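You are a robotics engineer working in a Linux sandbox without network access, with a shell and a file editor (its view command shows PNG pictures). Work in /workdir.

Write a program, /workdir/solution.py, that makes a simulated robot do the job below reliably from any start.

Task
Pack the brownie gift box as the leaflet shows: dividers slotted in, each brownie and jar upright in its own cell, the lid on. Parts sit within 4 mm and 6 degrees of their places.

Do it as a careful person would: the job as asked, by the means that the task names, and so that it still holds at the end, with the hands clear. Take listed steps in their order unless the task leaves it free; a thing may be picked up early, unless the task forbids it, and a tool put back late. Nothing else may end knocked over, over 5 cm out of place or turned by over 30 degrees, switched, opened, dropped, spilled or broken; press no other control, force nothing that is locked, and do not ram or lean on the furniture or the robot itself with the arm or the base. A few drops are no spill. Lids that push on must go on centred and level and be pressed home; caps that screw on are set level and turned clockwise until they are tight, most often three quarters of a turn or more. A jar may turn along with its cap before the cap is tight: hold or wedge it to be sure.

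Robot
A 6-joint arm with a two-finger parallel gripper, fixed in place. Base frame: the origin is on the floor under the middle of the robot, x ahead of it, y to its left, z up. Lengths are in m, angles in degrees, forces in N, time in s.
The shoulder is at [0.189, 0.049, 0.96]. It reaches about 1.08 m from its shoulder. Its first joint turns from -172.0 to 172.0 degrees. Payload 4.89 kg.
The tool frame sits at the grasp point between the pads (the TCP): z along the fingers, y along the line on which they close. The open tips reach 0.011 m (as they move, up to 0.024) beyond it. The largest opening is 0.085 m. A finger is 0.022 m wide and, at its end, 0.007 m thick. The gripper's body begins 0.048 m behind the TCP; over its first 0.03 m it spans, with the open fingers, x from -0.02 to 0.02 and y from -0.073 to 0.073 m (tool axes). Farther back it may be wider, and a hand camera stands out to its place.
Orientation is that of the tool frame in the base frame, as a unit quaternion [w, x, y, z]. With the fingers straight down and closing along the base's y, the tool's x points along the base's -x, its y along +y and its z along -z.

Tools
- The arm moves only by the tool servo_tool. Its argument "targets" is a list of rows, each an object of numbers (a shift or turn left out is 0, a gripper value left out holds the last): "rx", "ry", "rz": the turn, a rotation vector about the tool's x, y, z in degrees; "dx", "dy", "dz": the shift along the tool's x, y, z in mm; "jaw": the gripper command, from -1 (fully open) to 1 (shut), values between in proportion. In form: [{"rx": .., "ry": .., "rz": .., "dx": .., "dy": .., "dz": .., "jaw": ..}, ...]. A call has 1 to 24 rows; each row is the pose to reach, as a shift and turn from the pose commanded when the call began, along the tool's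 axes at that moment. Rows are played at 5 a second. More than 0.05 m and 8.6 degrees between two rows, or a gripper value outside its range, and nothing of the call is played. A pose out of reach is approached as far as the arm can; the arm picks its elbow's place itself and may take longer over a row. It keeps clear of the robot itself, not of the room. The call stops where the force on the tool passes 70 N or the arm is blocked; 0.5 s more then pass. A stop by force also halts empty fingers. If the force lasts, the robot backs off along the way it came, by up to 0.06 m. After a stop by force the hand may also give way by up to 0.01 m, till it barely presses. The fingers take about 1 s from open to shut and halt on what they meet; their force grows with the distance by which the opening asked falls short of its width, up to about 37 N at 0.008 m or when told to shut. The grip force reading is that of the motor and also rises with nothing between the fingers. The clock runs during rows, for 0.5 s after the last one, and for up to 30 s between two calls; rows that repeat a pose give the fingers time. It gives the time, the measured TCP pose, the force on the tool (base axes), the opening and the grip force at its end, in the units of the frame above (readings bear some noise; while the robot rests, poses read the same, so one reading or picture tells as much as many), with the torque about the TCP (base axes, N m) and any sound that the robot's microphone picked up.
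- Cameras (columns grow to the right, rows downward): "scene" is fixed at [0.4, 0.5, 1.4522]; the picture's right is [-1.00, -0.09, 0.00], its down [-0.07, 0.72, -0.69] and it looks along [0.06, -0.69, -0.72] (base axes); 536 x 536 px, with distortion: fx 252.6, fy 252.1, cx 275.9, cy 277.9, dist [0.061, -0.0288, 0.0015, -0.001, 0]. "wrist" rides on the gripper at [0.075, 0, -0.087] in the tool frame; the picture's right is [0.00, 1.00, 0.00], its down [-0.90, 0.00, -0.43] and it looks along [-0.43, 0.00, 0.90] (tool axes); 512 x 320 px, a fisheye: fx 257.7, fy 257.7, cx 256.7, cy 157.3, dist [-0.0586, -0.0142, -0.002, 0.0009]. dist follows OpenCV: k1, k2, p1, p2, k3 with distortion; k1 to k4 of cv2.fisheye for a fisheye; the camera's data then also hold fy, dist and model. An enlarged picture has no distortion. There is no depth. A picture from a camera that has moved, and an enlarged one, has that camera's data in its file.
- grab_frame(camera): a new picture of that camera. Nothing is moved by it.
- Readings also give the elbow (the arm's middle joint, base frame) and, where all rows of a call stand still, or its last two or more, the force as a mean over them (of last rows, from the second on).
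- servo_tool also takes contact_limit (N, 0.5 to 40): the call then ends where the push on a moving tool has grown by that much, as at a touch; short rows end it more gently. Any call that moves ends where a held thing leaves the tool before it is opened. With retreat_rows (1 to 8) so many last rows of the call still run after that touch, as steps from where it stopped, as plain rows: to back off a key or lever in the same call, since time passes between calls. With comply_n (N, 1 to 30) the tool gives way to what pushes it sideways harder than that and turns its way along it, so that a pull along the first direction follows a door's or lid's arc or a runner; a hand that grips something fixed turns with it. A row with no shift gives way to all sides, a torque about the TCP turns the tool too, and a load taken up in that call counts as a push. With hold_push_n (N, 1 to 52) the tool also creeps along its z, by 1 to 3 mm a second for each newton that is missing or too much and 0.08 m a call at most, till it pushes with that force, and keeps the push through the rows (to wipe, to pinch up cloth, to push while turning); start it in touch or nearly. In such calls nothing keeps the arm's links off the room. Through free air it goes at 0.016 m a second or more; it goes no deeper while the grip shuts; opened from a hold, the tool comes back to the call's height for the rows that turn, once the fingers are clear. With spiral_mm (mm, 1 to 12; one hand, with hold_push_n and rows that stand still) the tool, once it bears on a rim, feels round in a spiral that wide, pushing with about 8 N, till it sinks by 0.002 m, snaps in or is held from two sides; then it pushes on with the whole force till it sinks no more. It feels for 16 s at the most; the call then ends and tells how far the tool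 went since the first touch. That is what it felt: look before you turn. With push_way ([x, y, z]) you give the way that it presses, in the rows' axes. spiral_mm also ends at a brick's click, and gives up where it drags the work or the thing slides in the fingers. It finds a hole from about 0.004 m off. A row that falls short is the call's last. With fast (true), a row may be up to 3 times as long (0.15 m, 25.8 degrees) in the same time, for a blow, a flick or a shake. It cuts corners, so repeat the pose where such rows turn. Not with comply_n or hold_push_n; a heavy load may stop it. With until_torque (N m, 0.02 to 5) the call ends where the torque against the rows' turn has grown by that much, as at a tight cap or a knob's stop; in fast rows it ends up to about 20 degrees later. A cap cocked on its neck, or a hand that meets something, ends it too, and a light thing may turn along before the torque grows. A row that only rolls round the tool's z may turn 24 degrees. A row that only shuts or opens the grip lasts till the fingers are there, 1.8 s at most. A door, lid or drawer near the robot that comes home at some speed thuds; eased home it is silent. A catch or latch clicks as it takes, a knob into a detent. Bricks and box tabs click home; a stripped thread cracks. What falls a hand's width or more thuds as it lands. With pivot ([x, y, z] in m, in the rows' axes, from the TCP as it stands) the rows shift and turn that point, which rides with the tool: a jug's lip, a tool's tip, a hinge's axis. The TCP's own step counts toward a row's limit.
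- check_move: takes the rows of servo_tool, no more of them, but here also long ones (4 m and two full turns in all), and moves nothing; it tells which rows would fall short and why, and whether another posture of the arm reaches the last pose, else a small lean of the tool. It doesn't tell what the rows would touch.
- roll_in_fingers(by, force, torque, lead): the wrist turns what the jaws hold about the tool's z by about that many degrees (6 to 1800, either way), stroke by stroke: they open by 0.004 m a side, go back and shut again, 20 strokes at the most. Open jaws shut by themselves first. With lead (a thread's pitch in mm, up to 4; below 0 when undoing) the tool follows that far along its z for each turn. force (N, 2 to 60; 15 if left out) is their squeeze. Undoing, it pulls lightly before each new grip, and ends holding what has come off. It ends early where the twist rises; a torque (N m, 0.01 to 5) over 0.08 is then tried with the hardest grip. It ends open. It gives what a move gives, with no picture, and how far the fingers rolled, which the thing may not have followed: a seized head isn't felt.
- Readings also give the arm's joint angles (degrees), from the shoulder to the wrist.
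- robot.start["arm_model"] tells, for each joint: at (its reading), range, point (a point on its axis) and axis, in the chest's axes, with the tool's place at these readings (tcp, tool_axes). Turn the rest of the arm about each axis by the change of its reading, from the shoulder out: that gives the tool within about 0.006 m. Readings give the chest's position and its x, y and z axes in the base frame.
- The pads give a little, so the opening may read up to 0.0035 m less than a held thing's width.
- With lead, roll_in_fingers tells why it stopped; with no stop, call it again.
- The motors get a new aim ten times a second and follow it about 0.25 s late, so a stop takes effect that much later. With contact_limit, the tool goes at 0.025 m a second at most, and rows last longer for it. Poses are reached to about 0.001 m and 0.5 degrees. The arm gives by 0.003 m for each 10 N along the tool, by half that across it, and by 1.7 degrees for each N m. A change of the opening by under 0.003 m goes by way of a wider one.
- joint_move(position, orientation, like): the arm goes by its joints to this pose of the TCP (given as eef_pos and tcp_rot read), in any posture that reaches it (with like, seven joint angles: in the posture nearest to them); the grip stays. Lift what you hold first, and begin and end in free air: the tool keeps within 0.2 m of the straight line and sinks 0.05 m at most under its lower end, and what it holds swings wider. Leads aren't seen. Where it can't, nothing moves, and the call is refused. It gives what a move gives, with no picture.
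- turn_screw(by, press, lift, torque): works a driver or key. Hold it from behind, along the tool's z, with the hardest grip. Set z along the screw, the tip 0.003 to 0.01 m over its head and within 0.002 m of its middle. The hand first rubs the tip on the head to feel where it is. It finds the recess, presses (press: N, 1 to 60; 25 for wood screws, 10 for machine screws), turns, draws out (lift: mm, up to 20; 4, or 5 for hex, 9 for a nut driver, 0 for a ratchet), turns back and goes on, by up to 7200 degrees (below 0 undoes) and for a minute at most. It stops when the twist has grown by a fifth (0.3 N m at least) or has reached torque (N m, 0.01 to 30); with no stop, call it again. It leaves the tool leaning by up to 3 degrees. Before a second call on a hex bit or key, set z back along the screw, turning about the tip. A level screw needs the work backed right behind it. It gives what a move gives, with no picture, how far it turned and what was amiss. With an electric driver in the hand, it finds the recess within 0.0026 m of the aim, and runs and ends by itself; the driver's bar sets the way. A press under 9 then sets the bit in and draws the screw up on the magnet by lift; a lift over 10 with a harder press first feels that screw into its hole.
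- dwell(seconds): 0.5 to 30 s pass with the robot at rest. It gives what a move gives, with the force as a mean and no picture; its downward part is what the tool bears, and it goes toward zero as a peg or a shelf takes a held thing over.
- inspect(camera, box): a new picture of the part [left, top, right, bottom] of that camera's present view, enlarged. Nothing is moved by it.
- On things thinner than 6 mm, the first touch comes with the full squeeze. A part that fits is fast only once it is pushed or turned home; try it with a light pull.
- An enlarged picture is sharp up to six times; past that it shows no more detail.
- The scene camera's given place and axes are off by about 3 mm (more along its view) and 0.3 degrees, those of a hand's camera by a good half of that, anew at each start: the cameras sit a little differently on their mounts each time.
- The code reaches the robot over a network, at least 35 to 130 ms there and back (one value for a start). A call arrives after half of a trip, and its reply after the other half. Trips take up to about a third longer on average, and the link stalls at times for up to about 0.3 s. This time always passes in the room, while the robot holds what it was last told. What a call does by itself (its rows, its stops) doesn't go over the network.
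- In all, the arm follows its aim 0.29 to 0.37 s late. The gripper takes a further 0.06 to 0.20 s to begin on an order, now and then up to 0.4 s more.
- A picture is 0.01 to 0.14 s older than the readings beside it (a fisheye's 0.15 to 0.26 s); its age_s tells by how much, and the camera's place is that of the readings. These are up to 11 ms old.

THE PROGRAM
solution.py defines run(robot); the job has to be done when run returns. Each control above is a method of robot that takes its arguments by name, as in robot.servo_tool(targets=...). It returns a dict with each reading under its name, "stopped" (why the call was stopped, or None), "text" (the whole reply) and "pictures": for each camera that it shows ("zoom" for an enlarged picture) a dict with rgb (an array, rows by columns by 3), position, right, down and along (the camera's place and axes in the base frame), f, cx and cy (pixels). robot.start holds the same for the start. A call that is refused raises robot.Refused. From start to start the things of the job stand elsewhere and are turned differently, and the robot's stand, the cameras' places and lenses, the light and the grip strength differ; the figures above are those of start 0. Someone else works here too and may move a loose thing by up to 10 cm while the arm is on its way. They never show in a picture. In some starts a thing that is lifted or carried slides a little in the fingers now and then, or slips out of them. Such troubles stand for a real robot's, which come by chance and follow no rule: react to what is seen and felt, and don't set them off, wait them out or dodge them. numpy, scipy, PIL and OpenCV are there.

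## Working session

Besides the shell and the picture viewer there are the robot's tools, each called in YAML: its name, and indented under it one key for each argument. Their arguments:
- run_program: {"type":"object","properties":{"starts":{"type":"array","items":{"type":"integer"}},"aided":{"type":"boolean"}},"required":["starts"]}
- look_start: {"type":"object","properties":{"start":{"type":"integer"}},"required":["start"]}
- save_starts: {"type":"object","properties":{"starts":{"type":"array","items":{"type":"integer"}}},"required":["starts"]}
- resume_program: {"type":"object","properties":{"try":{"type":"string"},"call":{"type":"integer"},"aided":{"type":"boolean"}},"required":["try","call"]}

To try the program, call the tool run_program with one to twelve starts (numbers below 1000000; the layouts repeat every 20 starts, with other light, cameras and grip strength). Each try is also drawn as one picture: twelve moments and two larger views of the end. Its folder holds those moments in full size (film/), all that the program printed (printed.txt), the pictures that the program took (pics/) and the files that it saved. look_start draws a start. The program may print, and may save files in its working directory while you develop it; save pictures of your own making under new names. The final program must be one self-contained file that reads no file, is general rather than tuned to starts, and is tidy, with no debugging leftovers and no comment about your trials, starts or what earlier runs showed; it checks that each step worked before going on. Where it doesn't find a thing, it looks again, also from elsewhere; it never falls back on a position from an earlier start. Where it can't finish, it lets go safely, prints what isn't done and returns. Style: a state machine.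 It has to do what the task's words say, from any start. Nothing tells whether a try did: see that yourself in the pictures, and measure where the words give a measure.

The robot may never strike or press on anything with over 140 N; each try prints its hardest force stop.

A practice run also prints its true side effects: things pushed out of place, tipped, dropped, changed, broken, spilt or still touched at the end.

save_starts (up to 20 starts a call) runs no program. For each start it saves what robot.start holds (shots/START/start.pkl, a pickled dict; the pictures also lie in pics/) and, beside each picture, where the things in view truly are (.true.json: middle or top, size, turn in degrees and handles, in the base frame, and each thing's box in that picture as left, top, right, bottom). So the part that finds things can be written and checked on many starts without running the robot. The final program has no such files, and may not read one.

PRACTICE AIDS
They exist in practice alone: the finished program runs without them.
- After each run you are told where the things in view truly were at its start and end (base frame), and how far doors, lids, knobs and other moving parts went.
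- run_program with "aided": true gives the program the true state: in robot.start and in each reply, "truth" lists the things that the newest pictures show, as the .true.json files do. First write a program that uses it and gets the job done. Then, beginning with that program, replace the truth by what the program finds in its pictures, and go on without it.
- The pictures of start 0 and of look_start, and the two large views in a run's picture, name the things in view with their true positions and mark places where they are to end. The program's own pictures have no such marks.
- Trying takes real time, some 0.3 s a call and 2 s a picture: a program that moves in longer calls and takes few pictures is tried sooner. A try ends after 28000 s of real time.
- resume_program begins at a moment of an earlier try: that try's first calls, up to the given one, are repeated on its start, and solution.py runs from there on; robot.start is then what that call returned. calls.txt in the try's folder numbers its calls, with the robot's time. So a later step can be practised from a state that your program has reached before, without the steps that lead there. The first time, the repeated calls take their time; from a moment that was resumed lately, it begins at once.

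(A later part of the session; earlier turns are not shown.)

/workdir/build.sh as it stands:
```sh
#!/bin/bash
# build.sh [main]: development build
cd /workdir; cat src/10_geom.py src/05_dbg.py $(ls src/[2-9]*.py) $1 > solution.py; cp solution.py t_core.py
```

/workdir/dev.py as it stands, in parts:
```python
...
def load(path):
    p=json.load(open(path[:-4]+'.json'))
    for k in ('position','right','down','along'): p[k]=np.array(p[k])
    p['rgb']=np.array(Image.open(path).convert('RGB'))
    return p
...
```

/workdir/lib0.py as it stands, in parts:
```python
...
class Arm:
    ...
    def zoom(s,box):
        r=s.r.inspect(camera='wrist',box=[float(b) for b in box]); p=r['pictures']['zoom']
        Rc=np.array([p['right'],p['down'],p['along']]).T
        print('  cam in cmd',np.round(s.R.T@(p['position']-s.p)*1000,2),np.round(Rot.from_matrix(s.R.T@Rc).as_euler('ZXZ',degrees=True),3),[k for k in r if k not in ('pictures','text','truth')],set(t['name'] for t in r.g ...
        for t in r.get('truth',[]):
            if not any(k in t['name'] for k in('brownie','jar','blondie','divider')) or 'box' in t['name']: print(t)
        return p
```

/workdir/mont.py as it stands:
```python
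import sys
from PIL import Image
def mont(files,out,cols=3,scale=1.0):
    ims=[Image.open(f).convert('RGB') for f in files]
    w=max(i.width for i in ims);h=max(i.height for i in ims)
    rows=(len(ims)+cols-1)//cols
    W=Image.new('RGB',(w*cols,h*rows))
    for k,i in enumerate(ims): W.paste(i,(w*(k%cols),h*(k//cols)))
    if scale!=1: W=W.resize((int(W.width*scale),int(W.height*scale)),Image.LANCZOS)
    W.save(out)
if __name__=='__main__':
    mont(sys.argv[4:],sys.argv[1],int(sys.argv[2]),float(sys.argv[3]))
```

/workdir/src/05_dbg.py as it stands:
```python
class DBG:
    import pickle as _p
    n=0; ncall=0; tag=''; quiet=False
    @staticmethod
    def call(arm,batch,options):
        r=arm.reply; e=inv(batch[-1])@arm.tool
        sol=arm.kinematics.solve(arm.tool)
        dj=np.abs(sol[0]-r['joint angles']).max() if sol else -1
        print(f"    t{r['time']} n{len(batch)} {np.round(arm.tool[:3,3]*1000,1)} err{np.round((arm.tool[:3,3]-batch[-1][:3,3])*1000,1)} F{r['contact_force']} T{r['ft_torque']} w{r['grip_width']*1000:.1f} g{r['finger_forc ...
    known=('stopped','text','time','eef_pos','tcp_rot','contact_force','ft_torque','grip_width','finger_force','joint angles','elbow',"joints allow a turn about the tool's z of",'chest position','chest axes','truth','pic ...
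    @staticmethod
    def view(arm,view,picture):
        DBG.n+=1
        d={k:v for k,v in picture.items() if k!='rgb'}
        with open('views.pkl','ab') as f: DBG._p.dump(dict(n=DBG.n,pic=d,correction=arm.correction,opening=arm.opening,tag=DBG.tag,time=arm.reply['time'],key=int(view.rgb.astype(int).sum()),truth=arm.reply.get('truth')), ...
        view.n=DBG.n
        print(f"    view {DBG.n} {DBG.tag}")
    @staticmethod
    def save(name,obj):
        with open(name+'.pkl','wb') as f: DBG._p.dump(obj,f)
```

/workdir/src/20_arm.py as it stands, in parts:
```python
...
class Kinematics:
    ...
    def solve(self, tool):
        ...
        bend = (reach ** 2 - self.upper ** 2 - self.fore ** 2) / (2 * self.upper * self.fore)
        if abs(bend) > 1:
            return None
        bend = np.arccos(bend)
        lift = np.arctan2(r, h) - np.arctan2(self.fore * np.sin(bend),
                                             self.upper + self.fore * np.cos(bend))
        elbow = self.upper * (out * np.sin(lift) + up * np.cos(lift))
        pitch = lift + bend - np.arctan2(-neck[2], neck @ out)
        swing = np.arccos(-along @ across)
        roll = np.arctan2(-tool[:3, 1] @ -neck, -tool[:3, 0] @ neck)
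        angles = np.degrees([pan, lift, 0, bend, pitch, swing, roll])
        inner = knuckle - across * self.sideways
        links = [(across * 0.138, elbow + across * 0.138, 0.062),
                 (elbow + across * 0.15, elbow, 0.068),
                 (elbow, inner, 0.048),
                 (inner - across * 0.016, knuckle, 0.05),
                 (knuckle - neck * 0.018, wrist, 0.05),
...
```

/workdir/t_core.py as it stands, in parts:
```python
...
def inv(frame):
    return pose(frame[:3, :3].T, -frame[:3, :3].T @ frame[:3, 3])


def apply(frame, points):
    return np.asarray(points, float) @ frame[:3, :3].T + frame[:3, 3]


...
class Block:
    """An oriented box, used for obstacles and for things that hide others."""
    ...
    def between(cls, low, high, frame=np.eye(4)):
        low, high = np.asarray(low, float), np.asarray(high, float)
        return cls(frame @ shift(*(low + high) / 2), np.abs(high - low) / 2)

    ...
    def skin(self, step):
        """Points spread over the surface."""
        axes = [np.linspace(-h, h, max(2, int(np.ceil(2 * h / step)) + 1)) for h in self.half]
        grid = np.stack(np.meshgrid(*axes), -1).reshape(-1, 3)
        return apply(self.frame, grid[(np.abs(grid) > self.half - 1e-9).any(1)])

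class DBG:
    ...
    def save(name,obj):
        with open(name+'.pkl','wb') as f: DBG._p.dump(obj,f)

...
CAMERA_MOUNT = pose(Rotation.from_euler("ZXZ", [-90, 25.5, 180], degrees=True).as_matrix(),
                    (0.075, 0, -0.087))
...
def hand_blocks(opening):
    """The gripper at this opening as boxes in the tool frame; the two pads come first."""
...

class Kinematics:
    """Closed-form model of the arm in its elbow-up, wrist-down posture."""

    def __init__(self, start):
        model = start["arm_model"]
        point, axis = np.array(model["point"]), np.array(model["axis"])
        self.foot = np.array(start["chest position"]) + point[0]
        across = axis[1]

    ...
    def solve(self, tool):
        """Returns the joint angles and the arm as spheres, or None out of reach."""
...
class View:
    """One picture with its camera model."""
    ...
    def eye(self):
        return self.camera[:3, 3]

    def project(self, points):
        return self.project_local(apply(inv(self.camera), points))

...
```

run_program:
  starts: [19,3]
  aided: true

```text
start 19: the program ran to its end; ended at 60 s after 34 calls; force stops 0; side effects: none; picture: runs/006_start19/film.png
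truly, at the start (base frame, m): long gold divider middle [0.536, 0.181, 0.762], turned 20.0 degrees; long gold divider middle [0.548, 0.148, 0.762], turned 20.0 degrees; short gold divider middle [0.561, 0.114, 0.762], turned 20.0 degrees; short gold divider middle [0.574, 0.08, 0.762], turned 20.0 degrees; short gold divider middle [0.586, 0.046, 0.762], turned 20.0 degrees; toffee sauce jar middle [0.781, -0.351, 0.763], turned -95.0 degrees; toffee sauce jar middle [0.611, -0.555, 0.757], turned 121.0 degrees; toffee brownie middle [0.504, -0.538, 0.759], turned -178.0 degrees; toffee brownie middle [0.473, -0.146, 0.755], turned -12.0 degrees; toffee brownie middle [0.796, -0.088, 0.755], turned -119.0 degrees; toffee brownie middle [0.741, -0.475, 0.761], turned -158.0 degrees; pistachio brownie middle [0.792, -0.221, 0.755], turned 71.0 degrees; pistachio brownie middle [0.468, -0.439, 0.758], turned -102.0 degrees; raspberry brownie middle [0.465, -0.251, 0.755], turned -13.0 degrees; raspberry brownie middle [0.596, -0.308, 0.761], turned 75.0 degrees; blondie middle [0.601, -0.481, 0.761], turned 90.0 degrees
truly, at the end (base frame, m): long gold divider middle [0.536, 0.181, 0.762], turned 20.0 degrees; long gold divider middle [0.548, 0.148, 0.762], turned 20.0 degrees; short gold divider middle [0.561, 0.114, 0.762], turned 20.0 degrees; short gold divider middle [0.574, 0.08, 0.762], turned 20.0 degrees; short gold divider middle [0.586, 0.046, 0.762], turned 20.0 degrees; toffee sauce jar middle [0.781, -0.351, 0.763], turned -95.0 degrees; toffee brownie middle [0.473, -0.146, 0.755], turned -12.0 degrees; toffee brownie middle [0.796, -0.088, 0.755], turned -119.0 degrees; toffee brownie middle [0.741, -0.475, 0.761], turned -158.0 degrees; pistachio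 brownie middle [0.792, -0.221, 0.755], turned 71.0 degrees; pistachio brownie middle [0.468, -0.439, 0.758], turned -102.0 degrees; raspberry brownie middle [0.465, -0.251, 0.755], turned -13.0 degrees; raspberry brownie middle [0.596, -0.308, 0.761], turned 75.0 degrees; blondie middle [0.601, -0.481, 0.761], turned 90.0 degrees; blondie middle [0.656, -0.387, 0.761], turned -93.0 degrees; brown box lid middle [0.81, 0.235, 0.759], turned 5.0 degrees
: joint 3 at its end (1 is at the shoulder); short by 0.007 m and 0.0 degrees)'}
    view 8 survey
    view 9 survey
    t34.3 n10 [ 791.7 -106.7  971.2] err[-2.9  1.4 -1. ] F[0.2, -0.1, 0.0] T[0.0, -0.01, -0.03] w85.3 g0.1  DJ10.6  {'mean force': [0.13, 0.16, -0.2]}
    view 10 survey
    t36.9 n9 [ 571.5 -108.7  972.5] err[-3.1  1.2  0.4] F[0.0, 0.9, 0.3] T[-0.01, -0.02, 0.01] w85.3 g0.0  DJ14.4  {'mean force': [-0.04, -0.04, 0.29]}
    view 11 survey
    t39.7 n10 [631.8 139.8 969.9] err[-0.8 -0.7 -1.6] F[0.2, -0.3, 0.6] T[0.01, -0.01, 0.01] w85.3 g0.2    {'mean force': [0.04, 0.5, 0.13]}
    view 12 survey
    t42.0 n10 [844.8 177.8 973.1] err[-27.4  -4.7   1.6] F[-0.1, 0.5, -0.3] T[0.0, 0.0, 0.02] w85.3 g0.0  DJ3.2  {'out of reach, approached as far as the arm can': 'row 7 (row 7: joint 3 at its end (1 is at the shoulder); short by 0.015 m and 0.0 degrees)'}
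    view 13 survey
    t45.6 n14 [ 799.8 -219.1 1049.3] err[-14.7  -1.3  -0.7] F[0.2, -0.6, -0.7] T[-0.01, 0.0, 0.0] w85.3 g0.0  DJ24.8  {'mean force': [0.06, -0.68, -0.01]}
    view 14 leaflet
    t48.6 n11 [ 553.4 -142.6  885.7] err[-6.2 -2.3 -2. ] F[-1.1, 0.5, -0.5] T[-0.02, -0.01, 0.02] w50.2 g0.1    {'mean force': [-0.03, 0.04, -0.03]}
hand [[-0.9999500014499583, -0.0059838264690324, 0.0080117676587379, 0.5533645914570455], [-0.006015825541059312, 0.9999740007539786, -0.003975884699343721, -0.14256164099684773], [-0.007987768354717716, -0.004023883307384088, -0.9999600011599667, 0.8856600016504395], [0.0, 0.0, 0.0, 1.0]]
    t52.7 n16 [ 556.8 -139.9  886. ] err[-2.8  0.4 -1.7] F[1.3, -0.1, -0.2] T[-0.01, 0.01, 0.02] w50.2 g0.1    {'mean force': [-0.12, -0.17, -0.1]}
hand [[0.008471261826907672, -0.9999549879817912, 0.004273140928627944, 0.5567645914570456], [-0.9999389837086502, -0.00850126983904691, -0.0070538833868642944, -0.13986164099684772], [0.0070898930014313835, -0.004213124904349462, -0.9999659909195755, 0.8859600016504395], [0.0, 0.0, 0.0, 1.0]]
    t58.3 n24 [ 557.2 -141.2  886.4] err[-2.4 -0.9 -1.2] F[0.3, -0.4, 1.2] T[0.02, -0.02, -0.01] w50.2 g0.1    
    t59.8 n4 [ 557.2 -141.2  886.5] err[-2.4 -0.9 -1.2] F[0.0, 0.4, 0.2] T[0.01, -0.02, 0.01] w50.2 g0.0    {'mean force': [0.22, 0.47, -0.32]}
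hand [[-0.011290754944206248, 0.9999199804752357, 0.005705392115676224, 0.5571645914570456], [0.9998999755940448, 0.011338766659064671, -0.008454062791321082, -0.14116164099684772], [-0.008518078411132314, 0.005609368685959373, -0.999947987308903, 0.8864600016504395], [0.0, 0.0, 0.0, 1.0]]

start 3: the program ran to its end; ended at 60 s after 34 calls; force stops 0; side effects: none; picture: runs/006_start3/film.png
truly, at the start (base frame, m): long gold divider middle [0.525, -0.156, 0.762], turned -59.0 degrees; long gold divider middle [0.494, -0.175, 0.762], turned -59.0 degrees; short gold divider middle [0.463, -0.193, 0.762], turned -59.0 degrees; short gold divider middle [0.432, -0.212, 0.762], turned -59.0 degrees; short gold divider middle [0.401, -0.23, 0.762], turned -59.0 degrees; toffee sauce jar middle [0.104, -0.397, 0.757], turned -53.0 degrees; toffee sauce jar middle [0.076, -0.568, 0.763], turned -157.0 degrees; toffee brownie middle [0.022, -0.661, 0.761], turned 13.0 degrees; toffee brownie middle [0.059, -0.749, 0.759], turned 26.0 degrees; toffee brownie middle [-0.096, -0.575, 0.755], turned -96.0 degrees; toffee brownie middle [0.163, -0.546, 0.761], turned 86.0 degrees; pistachio brownie middle [0.029, -0.481, 0.758], turned 108.0 degrees; pistachio brownie middle [0.201, -0.896, 0.755], turned -152.0 degrees; raspberry brownie middle [-0.052, -0.519, 0.755], turned 149.0 degrees; raspberry brownie middle [0.321, -0.613, 0.755], turned 144.0 degrees; blondie middle [0.236, -0.709, 0.761], turned -80.0 degrees
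truly, at the end (base frame, m): long gold divider middle [0.525, -0.156, 0.762], turned -59.0 degrees; long gold divider middle [0.494, -0.175, 0.762], turned -59.0 degrees; short gold divider middle [0.463, -0.193, 0.762], turned -59.0 degrees; short gold divider middle [0.432, -0.212, 0.762], turned -59.0 degrees; short gold divider middle [0.401, -0.23, 0.762], turned -59.0 degrees; toffee sauce jar middle [0.104, -0.397, 0.757], turned -53.0 degrees; toffee sauce jar middle [0.076, -0.568, 0.763], turned -157.0 degrees; toffee brownie middle [0.022, -0.661, 0.761], turned 13.0 degrees; toffee brownie middle [0.163, -0.546, 0.761], turned 86.0 degrees; pistachio brownie middle [0.029, -0.481, 0.758], turned 108.0 degrees; pistachio brownie middle [0.201, -0.896, 0.755], turned -152.0 degrees; raspberry brownie middle [-0.052, -0.519, 0.755], turned 149.0 degrees; raspberry brownie middle [0.321, -0.613, 0.755], turned 144.0 degrees; blondie middle [0.236, -0.709, 0.761], turned -80.0 degrees; blondie middle [0.132, -0.776, 0.761], turned -153.0 degrees; brown box lid middle [0.651, -0.413, 0.759], turned 160.0 degrees
] F[-0.1, -1.0, 0.5] T[0.0, 0.01, -0.01] w85.0 g0.1  DJ25.4  {'mean force': [-0.22, -0.14, -0.04]}
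    view 6 survey
    view 7 survey
    t31.4 n9 [ 274.2 -710.6  970.6] err[ 3.   0.9 -1.1] F[0.0, -0.2, -0.8] T[0.0, 0.01, -0.03] w85.0 g0.0  DJ19.8  {'mean force': [0.18, 0.06, 0.28]}
    view 8 survey
    view 9 survey
    t34.2 n10 [ 447.8 -534.6  971.1] err[-0.8  0.8 -1.3] F[0.6, -0.4, 0.4] T[0.01, -0.03, -0.04] w85.0 g0.1  DJ10.7  {'mean force': [0.21, 0.26, -0.16]}
    view 10 survey
    t37.0 n9 [ 292.4 -378.2  974.1] err[-1.2  1.1  2.2] F[0.6, 0.3, -0.2] T[0.0, 0.0, -0.01] w85.0 g0.0  DJ15.2  {'mean force': [-0.1, -0.12, -0.22]}
    view 11 survey
    t39.8 n10 [ 511.7 -245.9  972.5] err[-1.6 -0.2 -0.2] F[0.4, 0.2, 0.5] T[0.01, -0.01, -0.02] w85.0 g0.0  DJ1.0  {'mean force': [0.66, -0.14, 0.09]}
    view 12 survey
    t42.6 n10 [ 710.9 -388.1  973.5] err[ 0.1 -0.3  0.1] F[-1.0, -1.0, 0.0] T[0.02, 0.02, -0.03] w85.0 g0.1  DJ2.6  {'mean force': [0.26, 0.23, 0.5]}
    view 13 survey
    t46.2 n14 [ 385.5 -625.1 1050.9] err[1.9 1.2 1.2] F[-0.7, -0.3, 0.2] T[0.01, 0.0, -0.02] w85.0 g0.0  DJ26.2  {'mean force': [-0.16, 0.01, -0.05]}
    view 14 leaflet
    t49.2 n11 [ 261.8 -390.6  886.2] err[-0.  -1.1 -1.1] F[0.8, -0.7, 0.1] T[-0.02, 0.01, 0.0] w50.5 g0.2    {'mean force': [0.09, 0.11, -0.39]}
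hand [[-0.7049065175082677, 0.7093002196350756, 0.0, 0.26181862553699725], [0.7093002196350756, 0.7049065175082677, 0.0, -0.39056451409617154], [0.0, 0.0, -1.0, 0.8861518137830607], [0.0, 0.0, 0.0, 1.0]]
    t53.2 n16 [ 261.2 -389.7  887.2] err[-0.6 -0.2 -0.1] F[0.8, -0.7, 0.2] T[-0.01, -0.02, 0.01] w50.5 g0.1    {'mean force': [0.1, 0.07, 0.1]}
hand [[-0.7130388225963376, -0.7011241432078937, -0.0007571535023843343, 0.26121862553699726], [-0.7011241432078937, 0.7130368248298404, 0.001849931776274126, -0.38966451409617153], [-0.0007571535023843343, 0.001849931776274126, -0.9999980022335031, 0.8871518137830607], [0.0, 0.0, 0.0, 1.0]]
    t58.8 n24 [ 261.2 -390.5  887.5] err[-0.6 -1.   0.2] F[-0.2, 0.4, 0.3] T[0.04, -0.01, -0.01] w50.5 g0.1    
    t60.3 n4 [ 260.7 -390.2  887.6] err[-1.1 -0.7  0.3] F[0.1, 0.5, 0.6] T[0.0, -0.01, -0.02] w50.5 g0.0    {'mean force': [0.25, 0.06, 0.06]}
hand [[0.7098994695196101, 0.7042969011511895, 0.0029356778787978715, 0.26071862553699726], [0.704288907474188, -0.7099054647773613, 0.003371333275379176, -0.3901645140961716], [0.004458473347582064, -0.0003257423378107919, -0.9999900079037485, 0.8875518137830607], [0.0, 0.0, 0.0, 1.0]]
```

```bash
cd /workdir; ls runs/006_start19; cut -c1-250 runs/006_start19/printed.txt | grep -v "^    view" | head -14; grep -a "CAL\|first" runs/006_start3/printed.txt
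python3 - <<'EOF'
s=open('src/05_dbg.py').read()
s=s.replace("        print(f\"    t{r","        DBG.log(f\"    t{r").replace('print(f"    view','DBG.log(f"    view')
s=s.replace("f'DJ{dj:.1f}' if dj>1 or dj<0 else ''","f'DJ{dj:.1f} {r[\"joint angles\"]} {np.round(sol[0],1) if sol else 0}' if dj>2 or dj<0 else ''").replace("known=('stopped',","known=('mean force','stopped',").replace("F{r['contact_force']}","F{r.get('mean force',r['contact_force'])}")
s+='''    @staticmethod
    def log(*a):
        with open('log.txt','a') as f: print(*a,file=f)
'''
open('src/05_dbg.py','w').write(s)
EOF
F=($(ls runs/006_start19/pics/*zoom.png)); python3 mont.py v/a.png 4 0.9 ${F[@]}
```

```text
box.pkl
calls.txt
film
film.png
pics
printed.txt
solution.py
views.pkl
    t7.6 n14 [ 638.7 -136.5  937.3] err[ 0.5 -0.5  0.2] F[-0.2, 0.3, 0.0] T[-0.03, 0.03, 0.02] w85.3 g0.1  DJ19.0  {'mean force': [0.0, 0.27, -0.16]}
first 0.6128064393997192 0.5702479338842975 [ 0.60822049 -0.14096507  0.78483753] 0.08739526182615959
    t11.9 n17 [ 607.3 -132.3  906.9] err[-0.9 -0.1 -1. ] F[0.6, -0.2, -0.2] T[0.01, 0.01, 0.06] w85.3 g0.0    {'mean force': [-0.19, 0.18, -0.04]}
    t17.5 n24 [ 608.2 -149.   907.4] err[-0.   0.  -0.4] F[-0.6, -0.8, -0.2] T[0.02, 0.02, -0.01] w85.3 g0.1    
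    t19.0 n4 [ 608.1 -149.1  908.5] err[-0.2  0.6  0.7] F[-0.4, 0.1, 0.0] T[-0.03, 0.01, -0.02] w85.3 g0.1    {'mean force': [-0.06, 0.1, 0.05]}
    t23.2 n17 [ 590.4 -141.4  920.6] err[ 0.8 -0.5 -0.8] F[0.1, 0.0, 0.7] T[-0.01, -0.04, -0.04] w85.3 g0.1  DJ10.0  {'mean force': [0.02, 0.24, -0.14]}
    t26.1 n10 [ 677.3 -141.1  880.9] err[ 0.1 -0.3 -0.9] F[0.6, 1.2, -0.2] T[0.02, -0.02, 0.0] w85.3 g0.1  DJ21.2  {'mean force': [0.07, -0.14, 0.06]}
CAL 0.8983957219251337 0.92 [ 609.64 -140.09  785.67] [-0.14  -0.038  0.466] [ 0.63 -1.47 -0.8 ] [ 0.065  0.025 -0.383] [-0.54  0.3   0.21]
    t29.1 n10 [ 577.4 -359.8  972.1] err[ 0.7  0.1 -0.5] F[-0.3, -0.1, -0.5] T[-0.01, 0.0, 0.03] w85.3 g0.1  DJ23.8  {'mean force': [-0.32, 0.12, 0.06]}
    t31.4 n9 [ 790.  -357.9  974.2] err[-6.7  0.2  1.4] F[0.1, -0.7, -0.9] T[-0.02, 0.02, -0.01] w85.3 g0.1  DJ19.2  {'out of reach, approached as far as the arm can': 'row 7 (row 7: joint 3 at its end (1 is at the shoulder); short by 0.007 m and 0.0
    t34.3 n10 [ 791.7 -106.7  971.2] err[-2.9  1.4 -1. ] F[0.2, -0.1, 0.0] T[0.0, -0.01, -0.03] w85.3 g0.1  DJ10.6  {'mean force': [0.13, 0.16, -0.2]}
    t36.9 n9 [ 571.5 -108.7  972.5] err[-3.1  1.2  0.4] F[0.0, 0.9, 0.3] T[-0.01, -0.02, 0.01] w85.3 g0.0  DJ14.4  {'mean force': [-0.04, -0.04, 0.29]}
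    t39.7 n10 [631.8 139.8 969.9] err[-0.8 -0.7 -1.6] F[0.2, -0.3, 0.6] T[0.01, -0.01, 0.01] w85.3 g0.2    {'mean force': [0.04, 0.5, 0.13]}
    t42.0 n10 [844.8 177.8 973.1] err[-27.4  -4.7   1.6] F[-0.1, 0.5, -0.3] T[0.0, 0.0, 0.02] w85.3 g0.0  DJ3.2  {'out of reach, approached as far as the arm can': 'row 7 (row 7: joint 3 at its end (1 is at the shoulder); short by 0.015 m and 0.0 deg
first 0.6850013732910156 0.9197080291970803 [ 0.29828868 -0.4247107   0.78489854] -45.17153799071219
CAL 0.8511749347258486 0.8966666666666666 [ 297.44 -424.9   785.41] [  0.091  -0.195 -45.199] [-0.35 -1.   -0.42] [-0.103 -0.057  0.022] [ 0.17 -0.82  0.37]
```

View /workdir/v/a.png

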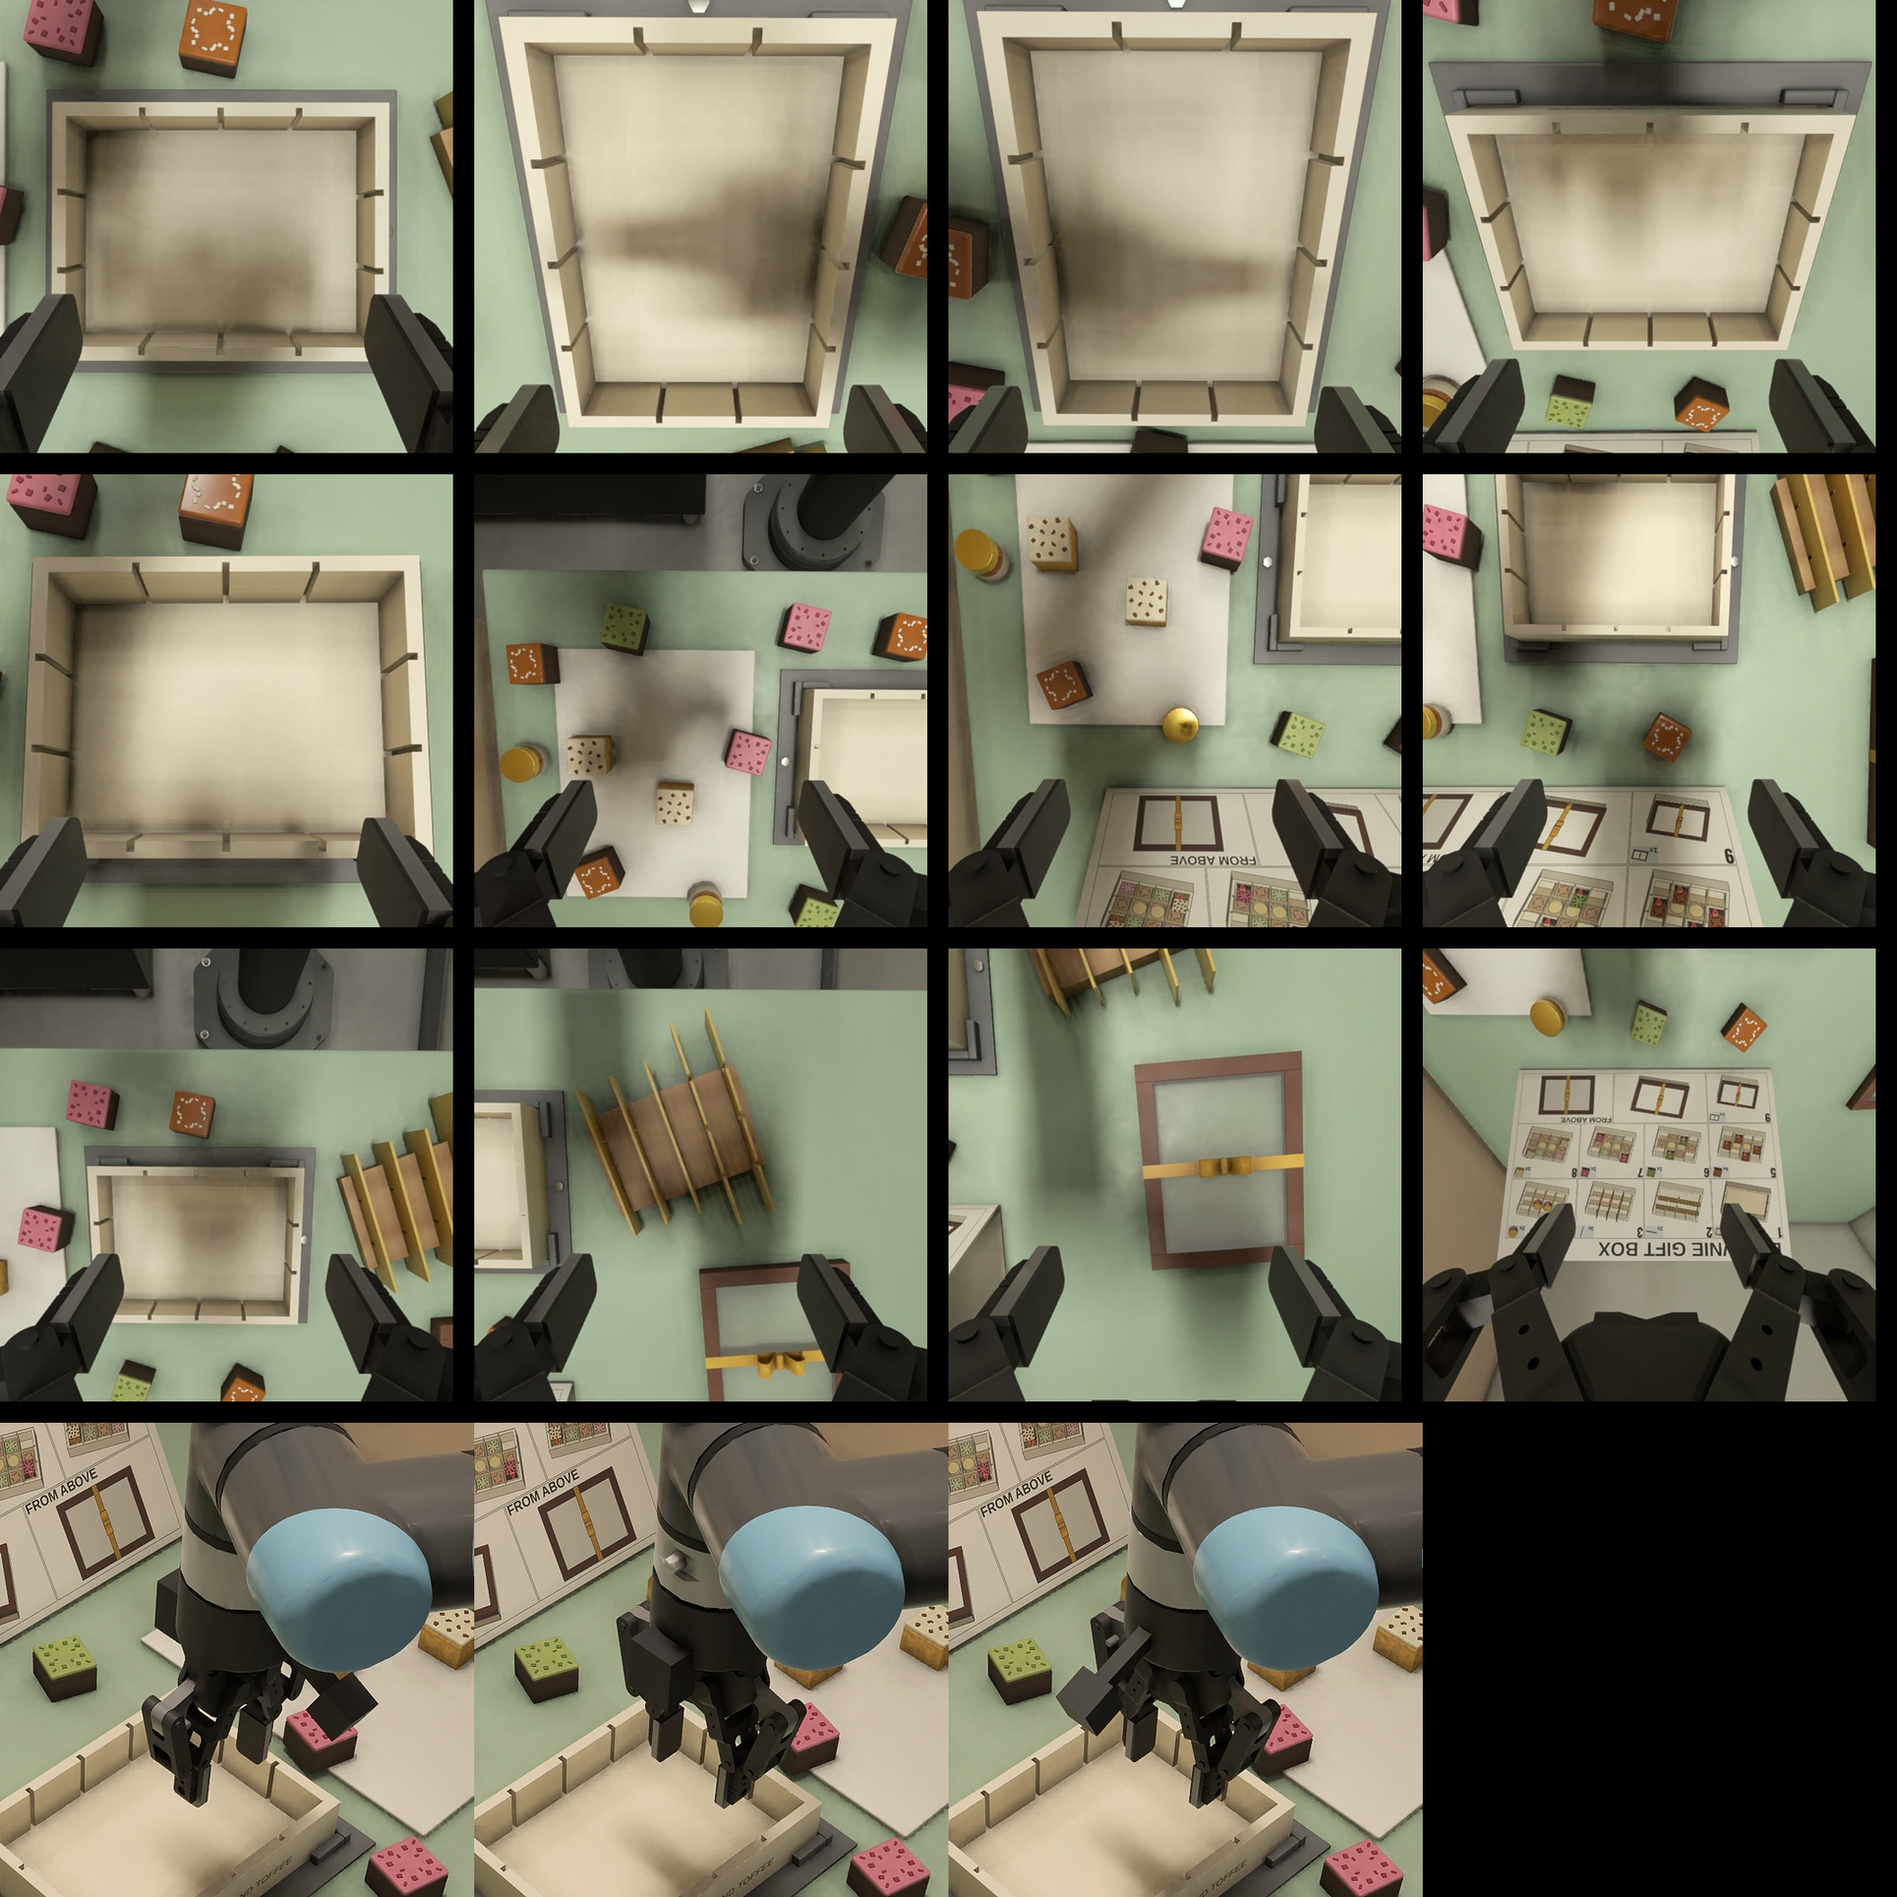

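```bash
cd /workdir; sed -i 's/swing = np.arccos(-along @ across)/swing = np.arccos(along @ across)/' src/20_arm.py
cat > truth.py <<'EOF'
import json,numpy as np
BOX={0:(.56,-.04,0),1:(.71,-.14,0),2:(.61,-.09,0),3:(.2974,-.425,-45),4:(.66,-.04,0),5:(.56,-.14,0),6:(.66,-.19,0),7:(.51,-.09,0),8:(.66,-.14,0),9:(.66,-.09,0),10:(.56,-.04,0),11:(.61,-.19,0),12:(.51,-.04,0),13:(.61,-.09,0),14:(.56,-.14,0),15:(.66,-.09,0),16:(.66,-.14,0),17:(.61,-.04,0),18:(.66,-.04,0),19:(.61,-.14,0)}
def things(s):
    T={}
    for c in ('scene','wrist'):
        for t in json.load(open(f'/workdir/shots/{s%20}/pics/000_{c}.true.json'))['things']: T[(t['name'],tuple(t['centre']))]=t
    return list(T.values())
EOF
python3 -c "
from truth import *
A=[]
for s in range(20):
    bx,by,a=BOX[s]; a=np.radians(a); R=np.array([[np.cos(a),-np.sin(a)],[np.sin(a),np.cos(a)]])
    T=[t for t in things(s) if 'divider' not in t['name']]
    P=np.array([t['centre'][:2] for t in T]); L=(P-[bx,by])@R; r=np.hypot(P[:,0]-.06,P[:,1])
    D=np.linalg.norm(P[:,None]-P[None],axis=2)+np.eye(len(P))
    dv=[t for t in things(s) if 'divider' in t['name']]; c=(np.array(dv[2]['centre'][:2])-[bx,by])@R
    print(s,'r',np.round(np.sort(r)[[0,-3,-2,-1]],3),'x',np.round([L[:,0].min(),L[:,0].max()],3),'y',np.round(np.sort(L[:,1])[[0,1,-1]],3),'gap',round(D.min(),3),'rack',np.round(c,3),round(dv[0]['yaw']-BOX[s][2]))
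"
```

```text
0 r [0.367 0.672 0.721 0.861] x [-0.178  0.247] y [-0.388 -0.375  0.133] gap 0.082 rack [-0.012  0.271] 18
1 r [0.491 0.879 0.911 1.043] x [-0.174  0.242] y [-0.429 -0.4    0.107] gap 0.076 rack [-0.034  0.241] -5
2 r [0.397 0.747 0.79  0.965] x [-0.167  0.29 ] y [-0.431 -0.412  0.094] gap 0.093 rack [-0.041  0.25 ] -18
3 r [0.399 0.731 0.749 0.907] x [-0.181  0.265] y [-0.401 -0.398 -0.116] gap 0.071 rack [-0.047  0.281] -14
4 r [0.475 0.824 0.83  0.959] x [-0.179  0.257] y [-0.417 -0.394  0.086] gap 0.094 rack [-0.018  0.28 ] -19
5 r [0.393 0.784 0.857 0.917] x [-0.177  0.28 ] y [-0.436 -0.429 -0.065] gap 0.071 rack [-0.064  0.287] 4
6 r [0.488 0.829 0.94  1.026] x [-0.182  0.228] y [-0.416 -0.396  0.021] gap 0.069 rack [-0.046  0.247] 1
7 r [0.337 0.69  0.735 0.791] x [-0.166  0.144] y [-0.432 -0.413 -0.089] gap 0.064 rack [-0.067  0.233] -2
8 r [0.524 0.846 0.887 0.931] x [-0.147  0.165] y [-0.428 -0.414  0.006] gap 0.076 rack [-0.03   0.285] -25
9 r [0.45  0.79  0.809 0.853] x [-0.17   0.168] y [-0.43  -0.425  0.025] gap 0.078 rack [-0.039  0.25 ] 14
10 r [0.371 0.652 0.726 0.775] x [-0.159  0.159] y [-0.417 -0.413 -0.035] gap 0.073 rack [-0.076  0.259] -14
11 r [0.487 0.839 0.923 0.984] x [-0.173  0.269] y [-0.428 -0.427 -0.017] gap 0.065 rack [-0.061  0.265] -6
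12 r [0.296 0.628 0.732 0.804] x [-0.174  0.214] y [-0.433 -0.42   0.051] gap 0.064 rack [-0.037  0.244] 7
13 r [0.397 0.763 0.764 0.784] x [-0.17   0.171] y [-0.426 -0.384  0.029] gap 0.07 rack [-0.093  0.249] -4
14 r [0.383 0.748 0.767 0.914] x [-0.167  0.229] y [-0.412 -0.39   0.057] gap 0.074 rack [-0.078  0.245] 3
15 r [0.449 0.778 0.792 0.832] x [-0.155  0.148] y [-0.422 -0.419  0.054] gap 0.079 rack [-0.089  0.271] -6
16 r [0.435 0.86  0.916 0.987] x [-0.169  0.224] y [-0.419 -0.403  0.078] gap 0.067 rack [-0.024  0.266] 8
17 r [0.41  0.728 0.742 0.782] x [-0.165  0.161] y [-0.429 -0.428  0.014] gap 0.061 rack [-0.05   0.269] 20
18 r [0.442 0.749 0.845 0.935] x [-0.174  0.23 ] y [-0.429 -0.418  0.084] gap 0.071 rack [-0.038  0.26 ] 34
19 r [0.438 0.782 0.802 0.83 ] x [-0.145  0.186] y [-0.415 -0.398  0.052] gap 0.075 rack [-0.049  0.254] 20
```

```bash
cd /workdir; python3 - <<'EOF'
s=open('src/20_arm.py').read()
s=s.replace('''class Kinematics:''','''def hand_skin(opening):
    """Points on everything that rides on the flange, in the tool frame."""
    extras = [Block.between((-0.017, -0.017, -0.036), (0.017, 0.017, 0), CAMERA_MOUNT),
              Block.between((0.03, -0.008, -0.135), (0.085, 0.008, -0.105)),
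              Block.between((-0.062, -0.024, -0.155), (-0.03, 0.024, -0.09))]
    blocks = hand_blocks(opening)
    return np.vstack([b.skin(0.008) for b in blocks[:2]] + [b.skin(0.018) for b in blocks[2:] + extras])


class Kinematics:''')
open('src/20_arm.py','w').write(s)
EOF
./build.sh; python3 - <<'EOF'
from t_core import *
import dev,glob,re,pickle
from PIL import Image
T=[np.array(eval(l[5:])) for l in open('runs/006_start19/printed.txt') if l.startswith('hand')]
K=Kinematics(pickle.load(open('shots/19/start.pkl','rb')))
F=sorted(glob.glob('runs/006_start19/pics/*zoom.png'))[-3:]
ims=[]
for t,f in zip(T,F):
    v=View(dev.load(f)); im=cv2.resize((255*(v.rgb/255.)**.6).astype(np.uint8),None,fx=1.3,fy=1.3)
    for u in v.project(apply(t,hand_skin(.05)))*1.3: cv2.circle(im,tuple(u.astype(int).tolist()),1,(255,0,0),-1)
    _,C,R=K.solve(t)
    for c,r in list(zip(C,R))[14::2]: cv2.circle(im,tuple((v.project(c)*1.3).astype(int).tolist()),int(1.3*r*v.focal[0]/apply(inv(v.camera),c)[2]),(255,255,0),1)
    ims.append(im)
Image.fromarray(np.hstack(ims)).save('v/a.png')
EOF
```

```text
(no output)
```

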